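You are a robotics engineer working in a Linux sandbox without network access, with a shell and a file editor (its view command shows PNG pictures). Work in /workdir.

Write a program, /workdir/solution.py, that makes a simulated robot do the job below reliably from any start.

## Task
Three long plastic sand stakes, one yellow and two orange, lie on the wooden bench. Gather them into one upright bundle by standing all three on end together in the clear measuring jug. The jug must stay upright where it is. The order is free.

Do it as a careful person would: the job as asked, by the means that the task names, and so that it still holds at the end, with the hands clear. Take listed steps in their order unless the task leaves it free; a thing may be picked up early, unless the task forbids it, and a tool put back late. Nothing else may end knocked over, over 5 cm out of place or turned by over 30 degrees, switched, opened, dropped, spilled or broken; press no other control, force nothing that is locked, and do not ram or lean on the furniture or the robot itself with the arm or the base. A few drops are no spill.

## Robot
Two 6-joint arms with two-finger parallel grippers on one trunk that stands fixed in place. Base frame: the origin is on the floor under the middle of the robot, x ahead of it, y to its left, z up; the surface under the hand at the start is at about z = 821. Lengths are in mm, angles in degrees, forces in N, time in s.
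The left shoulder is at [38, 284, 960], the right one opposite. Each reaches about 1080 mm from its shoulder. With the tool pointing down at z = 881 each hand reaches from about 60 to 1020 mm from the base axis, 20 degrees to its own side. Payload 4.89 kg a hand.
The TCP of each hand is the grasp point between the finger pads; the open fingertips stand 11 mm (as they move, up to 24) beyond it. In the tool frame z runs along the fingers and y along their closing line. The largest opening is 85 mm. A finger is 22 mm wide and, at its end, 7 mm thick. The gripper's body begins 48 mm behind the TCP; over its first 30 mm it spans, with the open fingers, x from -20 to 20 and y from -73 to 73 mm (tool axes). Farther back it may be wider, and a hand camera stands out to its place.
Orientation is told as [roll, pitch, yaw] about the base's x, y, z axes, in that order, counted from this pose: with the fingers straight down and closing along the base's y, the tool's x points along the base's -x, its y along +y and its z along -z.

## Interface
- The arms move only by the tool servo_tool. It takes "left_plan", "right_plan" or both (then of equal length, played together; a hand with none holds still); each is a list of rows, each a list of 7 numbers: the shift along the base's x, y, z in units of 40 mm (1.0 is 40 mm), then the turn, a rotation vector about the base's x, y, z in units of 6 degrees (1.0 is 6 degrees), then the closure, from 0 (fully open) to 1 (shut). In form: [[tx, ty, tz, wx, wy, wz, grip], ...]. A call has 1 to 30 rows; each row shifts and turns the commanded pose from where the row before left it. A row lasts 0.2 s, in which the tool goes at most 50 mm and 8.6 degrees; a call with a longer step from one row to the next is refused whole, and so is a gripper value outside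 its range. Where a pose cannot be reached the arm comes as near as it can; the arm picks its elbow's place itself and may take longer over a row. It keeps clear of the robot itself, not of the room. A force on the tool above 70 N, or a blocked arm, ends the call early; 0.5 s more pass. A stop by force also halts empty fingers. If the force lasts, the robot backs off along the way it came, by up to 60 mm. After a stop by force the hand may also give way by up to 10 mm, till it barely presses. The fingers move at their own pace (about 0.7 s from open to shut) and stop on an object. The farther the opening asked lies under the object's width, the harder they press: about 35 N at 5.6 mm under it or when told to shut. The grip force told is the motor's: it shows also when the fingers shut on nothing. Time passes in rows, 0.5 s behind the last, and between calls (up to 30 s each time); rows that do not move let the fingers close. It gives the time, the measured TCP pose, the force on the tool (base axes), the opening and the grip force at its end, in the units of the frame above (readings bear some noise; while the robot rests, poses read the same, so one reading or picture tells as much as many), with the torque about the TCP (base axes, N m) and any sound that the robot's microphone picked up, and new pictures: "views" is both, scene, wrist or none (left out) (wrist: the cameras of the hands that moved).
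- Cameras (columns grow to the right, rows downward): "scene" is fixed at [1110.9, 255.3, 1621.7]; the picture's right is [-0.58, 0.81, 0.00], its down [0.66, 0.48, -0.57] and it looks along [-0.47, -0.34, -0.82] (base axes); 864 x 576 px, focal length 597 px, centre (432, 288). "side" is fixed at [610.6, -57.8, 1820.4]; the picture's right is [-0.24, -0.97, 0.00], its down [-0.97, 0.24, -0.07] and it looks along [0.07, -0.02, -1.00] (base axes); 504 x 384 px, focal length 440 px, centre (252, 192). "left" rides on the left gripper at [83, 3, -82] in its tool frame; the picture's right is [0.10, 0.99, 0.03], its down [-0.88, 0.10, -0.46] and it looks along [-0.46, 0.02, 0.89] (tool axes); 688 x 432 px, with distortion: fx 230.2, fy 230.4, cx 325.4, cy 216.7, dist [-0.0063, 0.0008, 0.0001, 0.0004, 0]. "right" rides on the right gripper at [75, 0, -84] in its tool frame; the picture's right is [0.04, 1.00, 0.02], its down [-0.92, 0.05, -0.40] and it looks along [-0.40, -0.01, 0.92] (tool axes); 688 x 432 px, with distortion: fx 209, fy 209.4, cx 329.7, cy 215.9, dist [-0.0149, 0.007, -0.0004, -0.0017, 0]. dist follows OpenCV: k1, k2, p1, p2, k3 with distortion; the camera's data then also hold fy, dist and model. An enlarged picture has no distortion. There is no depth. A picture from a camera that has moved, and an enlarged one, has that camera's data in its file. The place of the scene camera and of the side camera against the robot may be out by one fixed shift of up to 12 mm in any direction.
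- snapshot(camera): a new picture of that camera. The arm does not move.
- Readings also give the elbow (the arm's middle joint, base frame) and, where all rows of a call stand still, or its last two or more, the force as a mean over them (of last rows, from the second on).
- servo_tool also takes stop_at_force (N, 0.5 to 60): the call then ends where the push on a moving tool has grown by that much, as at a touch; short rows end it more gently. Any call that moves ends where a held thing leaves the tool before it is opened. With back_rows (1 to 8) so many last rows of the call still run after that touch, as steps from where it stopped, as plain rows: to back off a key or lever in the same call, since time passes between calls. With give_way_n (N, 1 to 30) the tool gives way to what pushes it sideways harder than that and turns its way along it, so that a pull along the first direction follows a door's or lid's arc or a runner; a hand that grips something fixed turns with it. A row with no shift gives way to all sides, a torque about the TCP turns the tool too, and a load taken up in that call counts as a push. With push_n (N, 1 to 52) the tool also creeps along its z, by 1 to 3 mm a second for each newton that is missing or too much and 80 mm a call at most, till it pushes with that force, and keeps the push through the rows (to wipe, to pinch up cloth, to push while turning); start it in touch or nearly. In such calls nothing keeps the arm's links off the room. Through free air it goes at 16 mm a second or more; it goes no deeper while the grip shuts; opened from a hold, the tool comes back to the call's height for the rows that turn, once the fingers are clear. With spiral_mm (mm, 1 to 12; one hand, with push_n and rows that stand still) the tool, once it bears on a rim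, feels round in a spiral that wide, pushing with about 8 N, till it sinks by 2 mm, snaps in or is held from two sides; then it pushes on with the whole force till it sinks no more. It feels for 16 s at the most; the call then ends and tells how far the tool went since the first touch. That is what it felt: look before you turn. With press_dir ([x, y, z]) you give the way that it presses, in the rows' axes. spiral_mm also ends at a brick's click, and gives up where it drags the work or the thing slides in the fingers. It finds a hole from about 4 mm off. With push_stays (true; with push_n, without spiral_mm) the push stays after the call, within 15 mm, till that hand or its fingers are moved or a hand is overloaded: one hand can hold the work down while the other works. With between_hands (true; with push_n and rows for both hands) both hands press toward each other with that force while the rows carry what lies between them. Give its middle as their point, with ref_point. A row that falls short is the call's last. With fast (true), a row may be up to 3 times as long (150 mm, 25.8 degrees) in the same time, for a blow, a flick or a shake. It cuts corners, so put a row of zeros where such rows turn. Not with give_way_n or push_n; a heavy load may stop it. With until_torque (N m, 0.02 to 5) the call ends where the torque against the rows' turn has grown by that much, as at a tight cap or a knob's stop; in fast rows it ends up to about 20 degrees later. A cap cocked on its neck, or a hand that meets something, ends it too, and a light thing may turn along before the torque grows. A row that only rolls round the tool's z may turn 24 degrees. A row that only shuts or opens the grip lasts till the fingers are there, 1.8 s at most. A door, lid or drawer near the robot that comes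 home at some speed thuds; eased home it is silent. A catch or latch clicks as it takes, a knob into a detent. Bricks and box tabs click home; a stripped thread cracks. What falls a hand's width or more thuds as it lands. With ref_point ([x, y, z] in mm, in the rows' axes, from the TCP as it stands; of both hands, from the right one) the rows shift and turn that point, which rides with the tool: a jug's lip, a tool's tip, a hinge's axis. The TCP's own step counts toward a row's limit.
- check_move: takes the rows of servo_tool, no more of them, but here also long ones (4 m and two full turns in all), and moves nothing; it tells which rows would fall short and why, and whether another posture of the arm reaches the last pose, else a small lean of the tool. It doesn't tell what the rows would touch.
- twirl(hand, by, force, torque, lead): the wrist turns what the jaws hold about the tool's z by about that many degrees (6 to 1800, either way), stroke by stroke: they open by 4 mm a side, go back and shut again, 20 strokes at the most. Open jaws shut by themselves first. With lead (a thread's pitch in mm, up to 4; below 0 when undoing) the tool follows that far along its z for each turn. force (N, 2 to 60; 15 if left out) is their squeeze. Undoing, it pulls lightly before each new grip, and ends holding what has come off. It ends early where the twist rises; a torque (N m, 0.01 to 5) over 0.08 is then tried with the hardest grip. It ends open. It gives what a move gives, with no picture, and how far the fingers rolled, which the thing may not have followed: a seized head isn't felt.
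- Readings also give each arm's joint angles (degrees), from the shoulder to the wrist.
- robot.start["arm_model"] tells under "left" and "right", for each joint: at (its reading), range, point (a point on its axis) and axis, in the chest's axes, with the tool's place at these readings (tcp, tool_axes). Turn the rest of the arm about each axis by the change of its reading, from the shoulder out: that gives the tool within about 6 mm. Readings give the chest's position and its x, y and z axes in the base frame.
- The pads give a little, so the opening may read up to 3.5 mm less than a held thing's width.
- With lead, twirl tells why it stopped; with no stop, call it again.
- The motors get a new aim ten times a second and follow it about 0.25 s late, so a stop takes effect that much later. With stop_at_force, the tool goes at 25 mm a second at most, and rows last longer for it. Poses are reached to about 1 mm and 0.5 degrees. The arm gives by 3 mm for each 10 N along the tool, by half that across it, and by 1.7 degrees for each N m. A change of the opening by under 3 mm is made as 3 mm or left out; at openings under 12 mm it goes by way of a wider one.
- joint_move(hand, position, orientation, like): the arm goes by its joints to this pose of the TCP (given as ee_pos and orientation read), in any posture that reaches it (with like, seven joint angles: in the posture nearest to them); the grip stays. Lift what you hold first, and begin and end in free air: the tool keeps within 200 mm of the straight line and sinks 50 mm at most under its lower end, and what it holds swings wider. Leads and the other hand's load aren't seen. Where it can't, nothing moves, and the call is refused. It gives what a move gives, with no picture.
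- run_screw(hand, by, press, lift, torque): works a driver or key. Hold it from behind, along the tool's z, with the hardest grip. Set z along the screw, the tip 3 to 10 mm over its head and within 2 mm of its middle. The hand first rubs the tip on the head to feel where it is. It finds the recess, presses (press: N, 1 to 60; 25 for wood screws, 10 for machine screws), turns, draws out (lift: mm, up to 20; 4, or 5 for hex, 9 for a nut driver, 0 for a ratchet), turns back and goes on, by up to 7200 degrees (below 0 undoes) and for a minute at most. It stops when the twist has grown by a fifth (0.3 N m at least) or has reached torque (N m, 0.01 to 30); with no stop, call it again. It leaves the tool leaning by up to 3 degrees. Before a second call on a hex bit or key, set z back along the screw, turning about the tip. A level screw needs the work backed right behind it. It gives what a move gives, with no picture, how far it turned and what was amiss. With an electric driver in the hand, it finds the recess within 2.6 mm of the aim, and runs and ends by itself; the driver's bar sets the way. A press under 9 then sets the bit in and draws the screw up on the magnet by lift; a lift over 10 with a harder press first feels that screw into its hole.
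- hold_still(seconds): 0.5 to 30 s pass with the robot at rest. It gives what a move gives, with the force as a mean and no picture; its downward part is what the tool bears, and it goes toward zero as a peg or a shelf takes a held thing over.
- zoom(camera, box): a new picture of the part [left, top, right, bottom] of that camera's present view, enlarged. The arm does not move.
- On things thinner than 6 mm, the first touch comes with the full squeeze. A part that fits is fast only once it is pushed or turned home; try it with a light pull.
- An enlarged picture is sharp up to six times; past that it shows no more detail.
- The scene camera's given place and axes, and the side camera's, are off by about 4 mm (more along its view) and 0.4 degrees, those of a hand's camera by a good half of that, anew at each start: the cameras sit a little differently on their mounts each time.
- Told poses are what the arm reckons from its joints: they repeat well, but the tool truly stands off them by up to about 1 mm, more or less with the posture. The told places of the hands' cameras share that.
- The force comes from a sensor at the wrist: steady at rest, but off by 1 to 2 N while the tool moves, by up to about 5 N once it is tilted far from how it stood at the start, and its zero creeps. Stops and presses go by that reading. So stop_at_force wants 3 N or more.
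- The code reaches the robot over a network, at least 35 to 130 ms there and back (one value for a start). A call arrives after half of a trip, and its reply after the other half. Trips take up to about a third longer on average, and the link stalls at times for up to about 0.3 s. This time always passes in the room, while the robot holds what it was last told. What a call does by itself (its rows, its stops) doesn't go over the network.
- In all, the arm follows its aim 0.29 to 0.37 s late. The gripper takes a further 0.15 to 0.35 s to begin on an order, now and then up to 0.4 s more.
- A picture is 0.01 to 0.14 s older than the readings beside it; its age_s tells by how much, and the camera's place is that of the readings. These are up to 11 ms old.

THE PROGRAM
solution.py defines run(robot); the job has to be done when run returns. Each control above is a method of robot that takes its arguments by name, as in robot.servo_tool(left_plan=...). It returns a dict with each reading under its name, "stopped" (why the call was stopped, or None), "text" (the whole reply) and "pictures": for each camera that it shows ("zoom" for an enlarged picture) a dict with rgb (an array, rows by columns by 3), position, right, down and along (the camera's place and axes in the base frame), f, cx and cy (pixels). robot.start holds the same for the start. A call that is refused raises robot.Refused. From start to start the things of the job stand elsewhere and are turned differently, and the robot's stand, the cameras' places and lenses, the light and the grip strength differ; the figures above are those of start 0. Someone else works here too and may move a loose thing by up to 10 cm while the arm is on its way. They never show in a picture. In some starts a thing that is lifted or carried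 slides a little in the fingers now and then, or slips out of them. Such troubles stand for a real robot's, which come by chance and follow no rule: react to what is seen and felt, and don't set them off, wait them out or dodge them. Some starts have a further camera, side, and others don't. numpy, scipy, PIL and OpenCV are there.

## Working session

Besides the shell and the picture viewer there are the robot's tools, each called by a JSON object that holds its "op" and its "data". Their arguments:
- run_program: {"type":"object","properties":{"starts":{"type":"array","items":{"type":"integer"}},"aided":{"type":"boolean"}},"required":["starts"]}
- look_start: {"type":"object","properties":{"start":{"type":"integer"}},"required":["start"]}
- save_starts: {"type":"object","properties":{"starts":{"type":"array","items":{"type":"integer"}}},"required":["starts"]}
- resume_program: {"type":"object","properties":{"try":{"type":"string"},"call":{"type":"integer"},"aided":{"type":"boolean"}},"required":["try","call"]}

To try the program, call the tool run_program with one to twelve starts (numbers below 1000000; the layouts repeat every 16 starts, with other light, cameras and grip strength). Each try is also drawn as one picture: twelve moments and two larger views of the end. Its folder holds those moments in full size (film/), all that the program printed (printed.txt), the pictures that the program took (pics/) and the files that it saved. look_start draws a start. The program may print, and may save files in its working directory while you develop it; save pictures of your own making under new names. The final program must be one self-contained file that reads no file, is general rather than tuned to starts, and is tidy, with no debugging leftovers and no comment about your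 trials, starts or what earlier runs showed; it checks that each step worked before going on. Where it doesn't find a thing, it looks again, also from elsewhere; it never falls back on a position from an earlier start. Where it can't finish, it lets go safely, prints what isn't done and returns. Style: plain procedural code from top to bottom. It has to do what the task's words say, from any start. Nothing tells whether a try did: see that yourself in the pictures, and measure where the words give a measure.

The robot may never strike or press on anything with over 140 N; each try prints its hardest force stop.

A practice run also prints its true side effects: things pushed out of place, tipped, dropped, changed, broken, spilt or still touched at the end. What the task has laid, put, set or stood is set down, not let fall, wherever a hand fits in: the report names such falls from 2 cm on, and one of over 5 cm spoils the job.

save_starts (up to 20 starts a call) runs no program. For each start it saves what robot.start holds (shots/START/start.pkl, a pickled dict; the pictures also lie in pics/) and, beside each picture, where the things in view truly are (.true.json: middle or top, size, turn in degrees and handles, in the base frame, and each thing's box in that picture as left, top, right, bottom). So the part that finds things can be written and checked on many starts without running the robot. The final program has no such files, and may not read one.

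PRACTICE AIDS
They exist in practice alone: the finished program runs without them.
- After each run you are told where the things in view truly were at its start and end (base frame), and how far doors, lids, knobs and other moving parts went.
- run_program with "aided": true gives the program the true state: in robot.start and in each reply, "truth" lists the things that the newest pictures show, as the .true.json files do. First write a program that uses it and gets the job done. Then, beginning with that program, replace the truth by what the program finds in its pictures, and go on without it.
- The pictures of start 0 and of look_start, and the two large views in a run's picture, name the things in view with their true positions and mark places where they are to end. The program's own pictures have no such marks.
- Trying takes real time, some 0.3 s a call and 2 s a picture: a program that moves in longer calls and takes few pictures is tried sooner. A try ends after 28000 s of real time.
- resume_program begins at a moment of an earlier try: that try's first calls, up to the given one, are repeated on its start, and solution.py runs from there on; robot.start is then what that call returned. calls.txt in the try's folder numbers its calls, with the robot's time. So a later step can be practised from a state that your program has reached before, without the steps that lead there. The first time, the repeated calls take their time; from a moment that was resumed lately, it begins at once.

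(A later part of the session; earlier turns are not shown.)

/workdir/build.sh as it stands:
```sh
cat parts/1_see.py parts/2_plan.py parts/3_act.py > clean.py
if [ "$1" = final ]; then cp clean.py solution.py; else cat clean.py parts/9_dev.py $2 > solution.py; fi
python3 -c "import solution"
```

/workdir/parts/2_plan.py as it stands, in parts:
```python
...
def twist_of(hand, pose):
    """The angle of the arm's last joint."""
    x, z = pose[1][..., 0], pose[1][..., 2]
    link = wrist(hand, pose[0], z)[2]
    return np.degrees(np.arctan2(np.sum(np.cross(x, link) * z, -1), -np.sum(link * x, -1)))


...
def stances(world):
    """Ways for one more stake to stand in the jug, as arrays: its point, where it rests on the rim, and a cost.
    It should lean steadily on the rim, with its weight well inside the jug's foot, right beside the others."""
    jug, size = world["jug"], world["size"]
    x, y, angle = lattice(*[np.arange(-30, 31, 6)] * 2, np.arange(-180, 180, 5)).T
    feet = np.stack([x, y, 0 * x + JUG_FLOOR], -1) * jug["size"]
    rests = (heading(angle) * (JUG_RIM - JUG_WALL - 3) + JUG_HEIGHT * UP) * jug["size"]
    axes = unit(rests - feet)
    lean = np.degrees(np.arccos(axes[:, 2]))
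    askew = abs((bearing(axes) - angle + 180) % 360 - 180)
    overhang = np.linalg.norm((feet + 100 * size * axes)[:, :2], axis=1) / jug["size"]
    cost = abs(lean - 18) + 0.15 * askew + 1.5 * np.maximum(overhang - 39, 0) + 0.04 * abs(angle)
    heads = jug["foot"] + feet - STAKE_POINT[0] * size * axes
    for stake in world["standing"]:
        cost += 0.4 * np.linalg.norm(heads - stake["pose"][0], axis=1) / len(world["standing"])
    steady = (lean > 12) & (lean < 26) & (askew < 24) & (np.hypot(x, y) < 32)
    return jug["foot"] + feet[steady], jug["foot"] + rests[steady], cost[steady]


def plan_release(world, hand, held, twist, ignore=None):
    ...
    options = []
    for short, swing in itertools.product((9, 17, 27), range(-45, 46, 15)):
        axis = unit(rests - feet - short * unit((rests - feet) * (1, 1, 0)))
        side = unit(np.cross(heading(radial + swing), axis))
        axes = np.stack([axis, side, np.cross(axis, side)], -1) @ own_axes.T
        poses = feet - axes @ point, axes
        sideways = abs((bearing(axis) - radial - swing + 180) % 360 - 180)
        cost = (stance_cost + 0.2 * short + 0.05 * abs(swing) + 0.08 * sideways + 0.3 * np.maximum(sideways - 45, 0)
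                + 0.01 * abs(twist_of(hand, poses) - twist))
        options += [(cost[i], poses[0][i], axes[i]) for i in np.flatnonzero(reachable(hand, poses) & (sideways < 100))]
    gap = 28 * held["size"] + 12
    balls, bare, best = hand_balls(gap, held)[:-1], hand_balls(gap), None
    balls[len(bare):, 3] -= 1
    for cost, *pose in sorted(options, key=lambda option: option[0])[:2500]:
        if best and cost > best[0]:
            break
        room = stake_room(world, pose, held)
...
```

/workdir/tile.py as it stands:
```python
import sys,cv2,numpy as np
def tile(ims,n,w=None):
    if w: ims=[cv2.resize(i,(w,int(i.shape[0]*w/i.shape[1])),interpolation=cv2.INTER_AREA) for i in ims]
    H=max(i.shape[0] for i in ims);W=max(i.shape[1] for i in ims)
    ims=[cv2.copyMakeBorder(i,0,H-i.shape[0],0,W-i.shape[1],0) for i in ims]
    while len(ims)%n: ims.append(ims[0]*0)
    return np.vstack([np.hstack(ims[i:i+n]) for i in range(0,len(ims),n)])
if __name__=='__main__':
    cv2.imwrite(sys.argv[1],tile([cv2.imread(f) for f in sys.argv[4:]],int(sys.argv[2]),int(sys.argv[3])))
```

```bash
cd /workdir && cat parts/3_act.py; cat parts/9_dev.py; cat util.py; cat t_plan.py
```

```text
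# ---------------------------------------------------------------- moving

def tool_pose(world, hand):
    now = world["now"]
    axes = Rotation.from_euler("xyz", now[hand + "_orientation"], degrees=True).as_matrix()
    return np.array(now[hand + "_ee_pos"], float), axes @ np.diag([-1.0, 1.0, -1.0])


def rows_for(world, hand, path, step):
    """The servo rows that take a hand through these poses."""
    rows, last = [], tool_pose(world, hand)
    for goal in path:
        for pose in zip(*between(hand, last, goal, step)):
            shift, spin = pose[0] - last[0], Rotation.from_matrix(pose[1] @ last[1].T).as_rotvec(degrees=True)
            parts = int(np.ceil(max(np.linalg.norm(shift) / 48, np.linalg.norm(spin) / 8.4) - 0.001))
            rows += [np.append(shift / 40, spin / 6) / parts for _ in range(parts)]
            last = pose
    return rows


def move(world, paths, step=36.0, rest=1, **options):
    """Take each hand through its poses. True if all of them got to the end."""
    plans = {hand: rows_for(world, hand, path, step) for hand, path in paths.items()}
    count = max(map(len, plans.values())) + rest
    for hand, rows in plans.items():
        closure = float(np.clip(1 - world["gap"][hand] / FULL_GAP, 0, 1))
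        plans[hand] = [row.tolist() + [closure] for row in rows + [np.zeros(6)] * (count - len(rows))]
    for first in range(0, count, 30):
        part = {hand + "_plan": rows[first:first + 30] for hand, rows in plans.items()}
        world["now"] = world["robot"].servo_tool(**part, **options)
        if world["now"]["stopped"]:
            return False
    return all(np.linalg.norm(tool_pose(world, hand)[0] - path[-1][0]) < 8 for hand, path in paths.items() if path)


def set_gap(world, hand, gap):
    """Open or close the fingers, and give the opening at which they come to rest."""
    world["gap"][hand] = gap
    for rest in (6, 4, 4):
        move(world, {hand: []}, rest=rest)
        if abs(finger_gap(world, hand) - gap) < 3 or (gap == 0 and world["now"][hand + "_grasp_force"] > 10):
            break
    return finger_gap(world, hand)


def finger_gap(world, hand):
    return world["now"][hand + "_finger_gap"]


def feel_down(world, hand, by):
    """Lower the tool slowly by this much at most. True if it touched something."""
    point, axes = tool_pose(world, hand)
    move(world, {hand: [(point - by * UP, axes)]}, step=1.2, stop_at_force=4)
    return bool(world["now"]["stopped"])


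def travel(world, hand, goal, held=None, ignore=None):
    """Take a hand, and the stake it holds, to a pose by a clear way."""
    path = route(world, hand, tool_pose(world, hand), goal, hand_balls(finger_gap(world, hand), held), ignore)
    return bool(path) and move(world, {hand: path})


def rise(world, hand):
    """Take a hand straight up, till it is above everything on the bench."""
    pose = tool_pose(world, hand)
    missing = world["bench"] + 330 * world["size"] - pose[0][2]
    if missing > 30:
        move(world, {hand: [raised(hand, pose, min(missing, 70)), raised(hand, pose, missing)]})


def withdraw(world):
    """Both hands to where they wait, open."""
    for hand in HANDS:
        rise(world, hand)
        world["gap"][hand] = FULL_GAP
    world["watched"] = world["jug"]["foot"]
    move(world, {hand: [watch_pose(world, hand)] for hand in HANDS})


# ---------------------------------------------------------------- looking

def bench_strip(height):
    return lattice(np.arange(700, 880, 12), np.arange(-600, 600, 12), [height])


def view_of(world, picture, camera):
    picture = dict(picture, position=picture["position"] + world["shifts"].get(camera, 0))
    return analyse(picture, camera, bench_strip(world["bench"]))


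def look(world, camera):
    return view_of(world, world["robot"].snapshot(camera=camera)["pictures"][camera], camera)


def look_closely(world, camera, point, radius):
    """An enlarged view of the space around a point; the plain view if the point is outside it."""
    wide = look(world, camera)
    pixels = project(wide, point + radius * np.array([wide["right"], -wide["right"], wide["down"], -wide["down"]]))
    low, high = (np.clip(corner, 0, wide["lit"].shape[::-1]).astype(int) for corner in (pixels.min(0), pixels.max(0)))
    if np.min(high - low) < 30:
        return wide
    reply = world["robot"].zoom(camera=camera, box=low.tolist() + high.tolist())
    return view_of(world, reply["pictures"]["zoom"], camera)


def survey(world):
    """Look over the bench with both hands, from other places each time, and find the stakes and the jug."""
    forward, sideways, pitch = ((700, 0, 8), (780, 60, 14), (660, -60, 20))[world["surveys"] % 3]
    world["surveys"] += 1
    height = world["bench"] + 320
    for hand in HANDS:
        if world["jug"]:
            rise(world, hand)
        world["gap"][hand] = FULL_GAP
    views, fixed = [], []
    for left, right in ((440, -130), (130, -440)):
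        move(world, {hand: [within_reach(hand, aimed((forward, y + sideways, height), pitch, 0))]
                     for hand, y in zip(HANDS, (left, right))})
        views += [look(world, hand) for hand in HANDS]
        fixed.append(look(world, "scene"))
    first_time = not world["shifts"]
    if first_time:
        world["bench"] = find_bench_height(views, world["bench"] - 160, world["bench"] + 130)
        views = [view_of(world, view, view["camera"]) for view in views]
        unhindered = view_of(world, world["robot"].start["pictures"]["scene"], "scene")
        world["shifts"]["scene"] = find_camera_shift(unhindered, views, world["bench"])
        fixed = [view_of(world, view, "scene") for view in fixed]
    world["views"] = views = views + fixed
    world["lying"] = [stake for colour in sorted(set(COLOURS))
                      for stake in find_lying(views, colour, COLOURS.count(colour), world["bench"], world["size"], world["sized"])]
    if world["lying"] and not world["sized"]:
        world["size"], world["sized"] = float(np.median([stake["size"] for stake in world["lying"]])), True
    return find_jug(views, world["bench"], world["size"])


def inspect_jug(world):
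    """From the waiting poses, measure the jug and see what stands in it. False if it isn't there."""
    withdraw(world)
    foot = world["jug"]["foot"]
    views = [look_closely(world, camera, foot + 90 * UP, 170) for camera in HANDS + ("scene",)]
    jug = find_jug(views, world["bench"], world["jug"]["size"], foot)
    if jug["strength"] < 0.2:
        return False
    world["jug"] = dict(jug, handle=find_handle(views, jug))
    world["standing"] = find_standing(views, jug, world["size"])
    return True


def take_stock(world):
    """Find everything anew. False if the jug doesn't show from any of the places tried."""
    for _ in range(3):
        guess = survey(world)
        if world["jug"] and inspect_jug(world):
            return True
        world["jug"] = guess
        if inspect_jug(world):
            return True
    return False


def measure_hold(world, hand, held, views, rolls=(0,)):
    """How the stake sits in the fingers now, or None if the pictures don't show it there."""
    tool = tool_pose(world, hand)

    def slid(v):
        axes = turn((0, 1, 0), v[3]) @ turn(UP, v[4]) @ held["pose"][1] @ turn((1, 0, 0), v[5])
        return held["pose"][0] + v[:3], axes

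    def model(v):
        return compose(tool, slid(v)), held["size"]

    def coloured(v):
        cover = stake_cover(views, held["colour"], *model(v))
        return np.mean(cover[0] / (cover[1] + 50)) - 0.001 * abs(v[3])
    sag = max(range(-30, 91, 3), key=lambda a: coloured(np.array([0, 0, 0, a, 0, 0]))) if len(views) > 1 else 0
    values, match = fit_stake(views, held["colour"], model, [np.array([0, 0, 0, sag, 0, roll]) for roll in rolls],
                              (3, 2, 3, 2, 2, 5), (0.002, 0.002, 0.002, 0.0005, 0.0005, 0.004))
    return dict(held, pose=slid(values), match=match) if match > 0.5 else None


# ---------------------------------------------------------------- the steps of the job

def pick_up(world, plan):
    """Take the stake from the bench. Gives it as it sits in the hand, or None with the fingers open."""
    hand, grip, stake = plan["hand"], plan["grip"], plan["stake"]
    planned = grasp_pose(hand, stake, grip, world["bench"])
    set_gap(world, hand, PICK_GAP)
    if not travel(world, hand, raised(hand, planned, 70), ignore=stake):
        return None
    seen = fit_lying([look(world, hand)], stake["colour"], [stake["place"]], world["bench"], world["size"], True)
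    if seen["match"] < 0.55 or np.linalg.norm(seen["pose"][0] - stake["pose"][0]) > 18:
        print("The", stake["colour"], "stake is not where it was.")
        return None
    point, axes = grasp_pose(hand, seen, grip, world["bench"])
    twist = twist_of(hand, planned)
    point, axes = twisted(hand, point, axes[:, 2], twist + (twist_of(hand, (point, axes)) - twist + 180) % 360 - 180)
    if not move(world, {hand: [(point + 30 * UP, axes), (point + 6 * UP, axes)]}, stop_at_force=6):
        return None
    floor = world["bench"]
    if feel_down(world, hand, 20):
        floor = tool_pose(world, hand)[0][2] - fingertip_drop(axes, finger_gap(world, hand))
    pose = np.append(point[:2], floor + grip_height(axes, grip, stake["size"])), axes
    move(world, {hand: [pose]})
    gap = set_gap(world, hand, 0)
    seen = dict(seen, pose=lying_pose(*seen["place"], floor, seen["size"]))
    expected = in_hand(seen, tool_pose(world, hand))
    on_side = 11 < gap / seen["size"] < 20
    held = measure_hold(world, hand, expected, [look(world, hand)], (90, -90) if on_side else (0, 180))
    if grip[0] != 0:
        return held or expected
    if not held or not 11 < gap / seen["size"] < 34 or np.linalg.norm(held["pose"][0] - expected["pose"][0]) > 10:
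        print("The fingers missed the head of the", stake["colour"], "stake.")
        set_gap(world, hand, PICK_GAP)
        return None
    return held


def carry(world, plan, held):
    """Lift the stake and take it to the plan's goal. True if it is still in the fingers there."""
    hand = plan["hand"]
    gap = finger_gap(world, hand)
    return (move(world, {hand: [raised(hand, tool_pose(world, hand), 40)]}, step=14.0)
            and travel(world, hand, plan["goal"], held) and finger_gap(world, hand) > gap - 6)


def lay_down(world, hand, pose):
    """Set the held stake down on the bench and let go."""
    if move(world, {hand: [(pose[0] + 8 * UP, pose[1])]}, stop_at_force=6):
        feel_down(world, hand, 16)
    set_gap(world, hand, PICK_GAP)


def stand_in_jug(world, hand, held):
    """Check stake and jug once more, lower the stake till its point meets the jug's floor, and let go."""
    watcher = other_hand(hand)
    middle = placed(compose(tool_pose(world, hand), held["pose"]), STAKE_MIDDLE * held["size"])
    held = measure_hold(world, hand, held, [look(world, hand), look_closely(world, watcher, middle, 160)])
    if not held:
        return False
    views = [look_closely(world, camera, world["jug"]["foot"] + 90 * UP, 170) for camera in (watcher, "scene")]
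    jug = find_jug(views, world["bench"], world["jug"]["size"], world["jug"]["foot"])
    if jug["strength"] < 0.2:
        return False
    if np.linalg.norm(jug["foot"] - world["jug"]["foot"]) > 12:
        world["jug"] = dict(jug, handle=find_handle(views, jug))
        world["standing"] = find_standing(views, jug, world["size"])
    release = plan_release(world, hand, held, twist_of(hand, tool_pose(world, hand)))
    if not release:
        return False
    _, above, (point, axes) = release
    gap = finger_gap(world, hand)
    if not move(world, {hand: [above]}, step=20.0):
        return False
    if move(world, {hand: [(point + 12 * UP, axes)]}, stop_at_force=6):
        feel_down(world, hand, 24)
    if tool_pose(world, hand)[0][2] > point[2] + 20 or finger_gap(world, hand) < gap - 6:
        return False
    set_gap(world, hand, gap + 13)
    point, axes = tool_pose(world, hand)
    move(world, {hand: [(point - 35 * axes[:, 2] + 10 * UP, axes)]}, step=8.0)
    return True


def run(robot):
    start = robot.start
    world = {"robot": robot, "now": start, "gap": dict.fromkeys(HANDS, FULL_GAP), "shifts": {}, "surveys": 0,
             "bench": np.mean([start[hand + "_ee_pos"][2] for hand in HANDS]) - 270,
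             "size": 1.0, "sized": False, "jug": None, "lying": [], "standing": []}
    if not take_stock(world):
        print("Not done: the jug was not found.")
        return
    for _ in range(10):
        if len(world["standing"]) == len(COLOURS):
            break
        plan = plan_next(world)
        held = plan and pick_up(world, plan)
        if held:
            world["lying"] = [stake for stake in world["lying"] if stake is not plan["stake"]]
            count = len(world["standing"])
            if carry(world, plan, held):
                if "lay" in plan:
                    lay_down(world, plan["hand"], plan["lay"])
                elif stand_in_jug(world, plan["hand"], held):
                    if inspect_jug(world) and len(world["standing"]) > count:
                        continue
                else:
                    print("insertion failed")
                    return
        take_stock(world)
    print(len(world["standing"]), "stakes stand in the jug.")


# ======== DEV
import time as _time, pickle as _pickle
np.set_printoptions(precision=1, suppress=True, linewidth=200)
_W = {}
_LOG = []
def _log(*a):
    t = _W['w']['now']['time'] if 'w' in _W else 0
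    with open('log.txt', 'a') as f: print('[%d %.0fs]' % (len(_LOG), t), *a, file=f)
def _truth():
    for r in _LOG[::-1]:
        if r[2].get('truth'):
            return ' '.join('%s%s y%s t%s' % (t['name'][-5:], [int(c) for c in t.get('centre', t.get('top'))], t['yaw'], t.get('tilt')) for t in r[2]['truth'] if t['name'] in ('sand stake', 'jug'))
    return ''
def _st(s):
    return '%s mid%s yaw%.0f lean%.0f s%.3f m%.2f' % (s['colour'], placed(s['pose'], STAKE_MIDDLE * s['size']), bearing(s['pose'][1][:, 0]), np.degrees(np.arccos(s['pose'][1][2, 0])), s['size'], s['match'])
def _wrap(name, show):
    f = globals()[name]
    def g(*a, **k):
        if a and isinstance(a[0], dict) and 'robot' in a[0]: _W.setdefault('w', a[0])
        t = _time.process_time(); r = f(*a, **k); s = show(r, *a, **k)
        if s: _log(name, s, '(%.1f)' % (_time.process_time() - t))
        return r
    globals()[name] = g
_wrap('find_jug', lambda r, *a: '%s s%.3f str%.2f lead%.2f' % (r['foot'], r['size'], r['strength'], r.get('lead', 0)))
_wrap('find_handle', lambda r, *a: str(r))
_wrap('fit_lying', lambda r, *a: _st(r))
_wrap('find_standing', lambda r, *a: ' | '.join(map(_st, r)) + '\n     TRUE ' + _truth())
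_wrap('survey', lambda r, w: 'bench %.1f size %.3f lying %d' % (w['bench'], w['size'], len(w['lying'])))
_wrap('plan_next', lambda r, w: r and '%s %s %s cost %.1f/%.1f %s' % (r['hand'], r['stake']['place'], r['grip'], r['grasp cost'], r['cost'], 'LAY' if 'lay' in r else '') or 'NONE')
_wrap('measure_hold', lambda r, w, h, held, *a: (r and 'd%s axis %s rib %s gap %.1f %s' % (r['pose'][0] - held['pose'][0], np.degrees(r['pose'][1][:, 0] - held['pose'][1][:, 0]), r['pose'][1][:, 2], finger_gap(w, h), _st(dict(r, pose=compose(tool_pose(w, h), r['pose'])))) or 'NONE') + '\n     TRUE ' + _truth())
_wrap('feel_down', lambda r, w, h, *a: '%s %s F%s' % (r, w['now'][h + '_ee_pos'], w['now'][h + '_force']))
_wrap('move', lambda r, w, paths, **k: None if r or k.get('step', 9) < 2 else 'SHORT %s %s' % (w['now']['stopped'], [(h, tool_pose(w, h)[0], p[-1][0] if p else 0, finger_gap(w, h)) for h, p in paths.items()]) + '\n     TRUE ' + _truth())
_wrap('travel', lambda r, *a, **k: None if r else 'FAILED')
for _n in ('pick_up', 'carry', 'stand_in_jug'): _wrap(_n, lambda r, *a: 'ok' if r else 'FAILED')
class _Rob:
    def __init__(s, r): s.r = r; s.start = r.start
    def __getattr__(s, n):
        def f(**k):
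            r = getattr(s.r, n)(**k); _LOG.append((n, k, {a: b for a, b in r.items() if a != 'pictures'}))
            snd = [l for l in r['text'].split('\n') if 'sound' in l or 'heard' in l]
            if snd: _log('SOUND', snd)
            return r
        return getattr(s.r, n) if n == 'Refused' else f
_run = run
def run(robot):
    try: _run(_Rob(robot))
    finally: _pickle.dump(_LOG, open('calls.pkl', 'wb'))
import json,cv2,numpy as np,glob,pickle
from tile import tile
def load(f):
    c=json.load(open(f.replace('.png','.json')))
    c={k:(np.array(v,float) if isinstance(v,list) else v) for k,v in c.items()}
    c['rgb']=cv2.imread(f)[:,:,::-1].copy(); return c
def truth(s):
    for d in (s,s%16,s%16+16):
        fs=glob.glob(f'shots/{d}/pics/*.true.json')
        if fs: break
    st={};jug=None
    for f in fs:
        for t in json.load(open(f))['things']:
            if t['name']=='sand stake': st[tuple(t['centre'])]=t
            if t['name']=='jug': jug=t
    return list(st.values()),jug
def project(view, points):
    d = np.asarray(points, float) - view["position"]
    depth = np.maximum(d @ view["along"], 1.0)
    x, y = d @ view["right"] / depth, d @ view["down"] / depth
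    if view.get("dist") is not None:
        k1, k2, p1, p2, k3 = view["dist"]
        r2 = np.minimum(x * x + y * y, 4.0)
        gain = 1 + r2 * (k1 + r2 * (k2 + r2 * k3))
        x, y = x * gain + 2 * p1 * x * y + p2 * (r2 + 2 * x * x), y * gain + 2 * p2 * x * y + p1 * (r2 + 2 * y * y)
    return np.stack([view["cx"] + view["f"] * x, view["cy"] + view.get("fy", view["f"]) * y], -1)
import sys,time
from clean import *
import clean
from util import truth
np.set_printoptions(precision=0, suppress=True, linewidth=200)
clean.unproven=lambda *a:0
def sim(st,jug,verbose=True):
    z=st[0]['foot_top_z'][0]; S=st[0]['size'][0]/200
    w={'bench':z,'size':S,'jug':{'foot':np.array([*jug['top'][:2],z]),'size':S,'handle':jug['yaw']},'standing':[]}
    w['watched']=w['jug']['foot']
    w['lying']=[{'colour':'o','size':S,'place':np.array([*t['centre'][:2],t['yaw']]),'pose':lying_pose(*t['centre'][:2],t['yaw'],z,S)} for t in st]
    o=''
    while w['lying']:
        t0=time.time()
        ps=[p for p in (plan_insertion(w,s) for s in w['lying']) if p]
        if not ps: o+=' STUCK %s'%[s['place'] for s in w['lying']]; break
        p=min(ps,key=lambda p:p['cost']); h=p['hand']; s=p['stake']
        g=grasp_pose(h,s,p['grip'],z); held=in_hand(s,g)
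        if not route(w,h,watch_pose(w,h),raised(h,g,70),hand_balls(54),s): o+=' NOROUTE'
        w['lying']=[x for x in w['lying'] if x is not s]
        c,above,pose=plan_release(w,h,held,twist_of(h,g))
        sp=compose(pose,held['pose']); foot=placed(sp,STAKE_POINT*S); f=foot-w['jug']['foot']; d=unit(sp[1][:,0]*(1,1,0))
        t=-f@d+np.sqrt((f@d)**2-f[:2]@f[:2]+(51*S)**2); ax=unit(d*t+140*S*UP)
        sd=unit(np.cross(UP,ax)); room=clearance(w,h,pose,hand_balls(40))
        w['standing'].append({'size':S,'pose':(foot+192.5*S*ax,np.stack([ax,sd,np.cross(ax,sd)],-1))})
        o+='\n   %s %s cost %.0f/%.0f twist %.0f>%.0f foot %s az %.0f lean %.0f>%.0f head %s heading %.0f room %.0f t%.1f'%(h,p['grip'],p['grasp cost'],p['cost'],twist_of(h,g),twist_of(h,pose),f[:2],bearing(d),np.degrees(np.arccos(sp[1][2,0])),np.degrees(np.arccos(ax[2])),(f+192.5*S*ax)[:2],bearing(pose[1][:,2]),room,time.time()-t0)
    return o
if __name__=='__main__':
    for s in map(int,sys.argv[1:]): print(s,sim(*truth(s)))
```

```bash
cd /workdir && python3 - <<'E'
import re
p='parts/2_plan.py'; s=open(p).read()
s=s.replace('''        cost += 0.4 * np.linalg.norm(heads - stake["pose"][0], axis=1) / len(world["standing"])
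''','''        apart = np.linalg.norm(heads - stake["pose"][0], axis=1) - 30 * size
        cost += np.maximum(0.3 * apart / len(world["standing"]), -2 * apart)
''')
s=s.replace("+ 0.01 * abs(twist_of(hand, poses) - twist))","+ 0.015 * abs(twist_of(hand, poses) - twist))")
open(p,'w').write(s)
E
sh build.sh && python3 t_plan.py 0 1 2 3 8
```

```text
0 
   left (0, 0, 8, 0) cost 7/13 twist -100>-168 foot [ 6. -6.] az -45 lean 14>17 head [ 42. -42.] heading -45 room 34 t1.0
   left (0, 0, 8, 0) cost 9/25 twist 131>-170 foot [11. 17.] az -34 lean 12>18 head [ 58. -15.] heading -46 room 18 t1.2
   right (0, 0, 8, 0) cost 7/31 twist 57>-154 foot [-17. -11.] az -56 lean 16>18 head [ 15. -58.] heading -18 room 18 t0.7
1 
   left (0, 0, 8, 0) cost 7/13 twist -100>-168 foot [ 6. -6.] az -51 lean 14>17 head [ 40. -48.] heading -55 room 35 t1.1
   left (0, 0, 8, 0) cost 8/22 twist -96>-170 foot [12. 17.] az -39 lean 13>19 head [ 59. -20.] heading -56 room 19 t1.3
   right (0, 0, 8, 0) cost 7/31 twist 25>-155 foot [-17. -12.] az -61 lean 15>18 head [ 10. -61.] heading -20 room 21 t0.7
2 
   right (0, 0, 8, 0) cost 7/12 twist -107>-169 foot [6. 0.] az 0 lean 15>18 head [61.  0.] heading -3 room 33 t0.9
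   left (0, 0, 8, 0) cost 8/24 twist 95>170 foot [-11.  17.] az 9 lean 19>22 head [56. 27.] heading -24 room 12 t1.2
   left (0, 0, 8, 0) cost 7/31 twist -89>169 foot [ -6. -17.] az -9 lean 14>20 head [ 55. -27.] heading -4 room 13 t0.8
3 
   left (0, 0, 8, 0) cost 7/13 twist 53>169 foot [6. 0.] az 6 lean 15>18 head [61.  5.] heading 5 room 34 t0.9
   left (0, 0, 8, 0) cost 7/25 twist -54>171 foot [-11.  17.] az 17 lean 18>21 head [50. 36.] heading -14 room 14 t1.4
   right (0, 0, 8, 0) cost 7/31 twist 71>-168 foot [ -6. -17.] az -5 lean 15>20 head [ 57. -22.] heading 3 room 13 t0.8
8 
   left (0, 0, 8, 0) cost 8/13 twist 127>169 foot [6. 0.] az -0 lean 15>18 head [62. -0.] heading 3 room 34 t0.6
   right (0, 0, -8, 0) cost 13/31 twist 99>-170 foot [-12. -17.] az -9 lean 19>22 head [ 57. -28.] heading 20 room 13 t0.3 STUCK [array([675., 259., -69.])]
```

{"op": "run_program", "data": {"starts": [0,1], "aided": true}}

```text
start 0: the program ran to its end; ended at 380 s after 221 calls; force stops 0; side effects: none; picture: runs/006_start0/film.png
truly, at the start (base frame, mm): sand stake middle [784.0, -345.0, 829.0], turned 126.0 degrees; jug top [893.0, -62.0, 826.0], turned -179.0 degrees; recycling stand middle [-1177.0, -562.0, 327.0], turned 174.0 degrees; sand stake middle [830.0, 138.0, 829.0], turned 45.0 degrees; sand stake middle [706.0, 171.0, 829.0], turned -100.0 degrees; clothes peg jaw middle [891.0, -340.0, 833.0], turned to -0.0 degrees (shut 0.0, open 13.0); clothes peg middle [891.0, -335.0, 827.0], turned 90.0 degrees; clothes peg jaw middle [925.0, -351.0, 833.0], turned to -0.0 degrees (shut 0.0, open 13.0); clothes peg middle [923.0, -348.0, 827.0], turned 120.0 degrees; clothes peg jaw middle [938.0, -327.0, 833.0], turned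 to -0.0 degrees (shut 0.0, open 13.0); clothes peg middle [941.0, -331.0, 827.0], turned -61.0 degrees; rechargeable cell middle [930.0, -450.0, 831.0], turned -96.0 degrees; peg tray middle [951.0, -351.0, 832.0], turned -96.0 degrees; rechargeable cell middle [927.0, -476.0, 831.0], turned -96.0 degrees; battery drawer middle [825.0, -272.0, 712.0], slid to 0.0 (shut 0.0, open 335.0); rechargeable cell middle [924.0, -501.0, 831.0], turned -96.0 degrees
truly, at the end (base frame, mm): sand stake middle [898.0, -35.0, 904.0], turned 12.0 degrees; jug top [894.0, -59.0, 826.0], turned -177.0 degrees; recycling stand middle [-1177.0, -562.0, 327.0], turned 174.0 degrees; sand stake middle [901.0, -55.0, 905.0], turned 8.0 degrees; sand stake middle [697.0, 158.0, 829.0], turned -91.0 degrees; yellow wind-up lantern light button middle [912.0, -619.0, 957.0], slid to -0.0 (shut 0.0, open 3.0); clothes peg jaw middle [891.0, -340.0, 833.0], turned to -0.0 degrees (shut 0.0, open 13.0); clothes peg middle [891.0, -335.0, 827.0], turned 90.0 degrees; yellow wind-up lantern bail middle [943.0, -622.0, 944.0], turned to -0.0 degrees (shut 0.0, open 90.0); wind-up lantern crank middle [864.0, -613.0, 862.0], turned to -0.0 degrees (shut 0.0, open 360.0); clothes peg jaw middle [925.0, -352.0, 833.0], turned to -0.0 degrees (shut 0.0, open 13.0); clothes peg middle [923.0, -348.0, 827.0], turned 120.0 degrees; rechargeable cell middle [930.0, -450.0, 831.0], turned -96.0 degrees; rechargeable cell middle [927.0, -476.0, 831.0], turned -96.0 degrees; clothes peg jaw middle [938.0, -327.0, 833.0], turned to -0.0 degrees (shut 0.0, open 13.0); rechargeable cell middle [924.0, -501.0, 831.0], turned -96.0 degrees
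truly, parts that move: clothes peg jaw turns from 0 (shut) to 13 (open) degrees: -0 at the start, -0 to -0 on the way, -0 at the end; clothes peg jaw turns from 0 (shut) to 13 (open) degrees: -0 at the start, -0 to -0 on the way, -0 at the end; clothes peg jaw turns from 0 (shut) to 13 (open) degrees: -0 at the start, -0 to -0 on the way, -0 at the end; battery drawer slides from 0 (shut) to 335 (open) mm: 0 at the start, 0 to 0 on the way, 0 at the end; yellow wind-up lantern light button slides from 0 (shut) to 3 (open) mm: -0 at the start, -0 to -0 on the way, -0 at the end; wind-up lantern crank turns from 0 (shut) to 360 (open) degrees: -0 at the start, -0 to -0 on the way, -0 at the end; yellow wind-up lantern bail turns from 0 (shut) to 90 (open) degrees: -0 at the start, -0 to -0 on the way, -0 at the end; clothes peg jaw turns from 0 (shut) to 13 (open) degrees: -0 at the start, -0 to -0 on the way, -0 at the end
The fingers missed the head of the orange stake.
3 stakes stand in the jug.

start 1: the program ran to its end; ended at 409 s after 256 calls; force stops 0; side effects: none; picture: runs/006_start1/film.png
truly, at the start (base frame, mm): sand stake middle [784.0, -425.0, 859.0], turned 148.0 degrees; jug top [742.0, -150.0, 855.0], turned 136.0 degrees; sand stake middle [775.0, 208.0, 859.0], turned -100.0 degrees; sand stake middle [685.0, 241.0, 859.0], turned -95.0 degrees; measuring jug middle [732.0, -140.0, 921.0], turned 136.0 degrees; clothes peg jaw middle [899.0, -262.0, 865.0], turned to -0.0 degrees (shut 0.0, open 13.0); clothes peg middle [898.0, -256.0, 858.0], turned 98.0 degrees; clothes peg jaw middle [936.0, -268.0, 865.0], turned to -0.0 degrees (shut 0.0, open 13.0); clothes peg middle [933.0, -264.0, 858.0], turned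 129.0 degrees; clothes peg jaw middle [945.0, -240.0, 865.0], turned to -0.0 degrees (shut 0.0, open 13.0); rechargeable cell middle [955.0, -368.0, 862.0], turned -88.0 degrees; clothes peg middle [949.0, -244.0, 858.0], turned -53.0 degrees; soap bar middle [894.0, 285.0, 889.0], turned -177.0 degrees; yellow wind-up lantern light button middle [962.0, -544.0, 992.0], slid to -0.0 (shut 0.0, open 3.0); rechargeable cell middle [956.0, -395.0, 862.0], turned -88.0 degrees; wind-up lantern crank middle [912.0, -546.0, 893.0], turned to -0.0 degrees (shut 0.0, open 360.0)
truly, at the end (base frame, mm): sand stake middle [789.0, -420.0, 859.0], turned 143.0 degrees; jug top [743.0, -151.0, 855.0], turned 136.0 degrees; sand stake middle [757.0, -154.0, 932.0], turned -44.0 degrees; sand stake middle [742.0, -164.0, 938.0], turned -50.0 degrees
truly, parts that move: clothes peg jaw turns from 0 (shut) to 13 (open) degrees: -0 at the start, -0 to -0 on the way, -0 at the end; clothes peg jaw turns from 0 (shut) to 13 (open) degrees: -0 at the start, -0 to -0 on the way, -0 at the end; clothes peg jaw turns from 0 (shut) to 13 (open) degrees: -0 at the start, -0 to -0 on the way, -0 at the end; yellow wind-up lantern light button slides from 0 (shut) to 3 (open) mm: -0 at the start, -0 to -0 on the way, -0 at the end; wind-up lantern crank turns from 0 (shut) to 360 (open) degrees: -0 at the start, -0 to -0 on the way, -0 at the end; yellow wind-up lantern bail turns from 0 (shut) to 90 (open) degrees: -0 at the start, -0 to -0 on the way, -0 at the end; red camp lantern light button slides from 0 (shut) to 3 (open) mm: -0 at the start, -0 to -0 on the way, -0 at the end; clothes peg jaw turns from 0 (shut) to 13 (open) degrees: -0 at the start, -0 to -0 on the way, -0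 at the end
The fingers missed the head of the yellow stake.
The fingers missed the head of the yellow stake.
The fingers missed the head of the yellow stake.
The fingers missed the head of the yellow stake.
The fingers missed the head of the yellow stake.
2 stakes stand in the jug.
```

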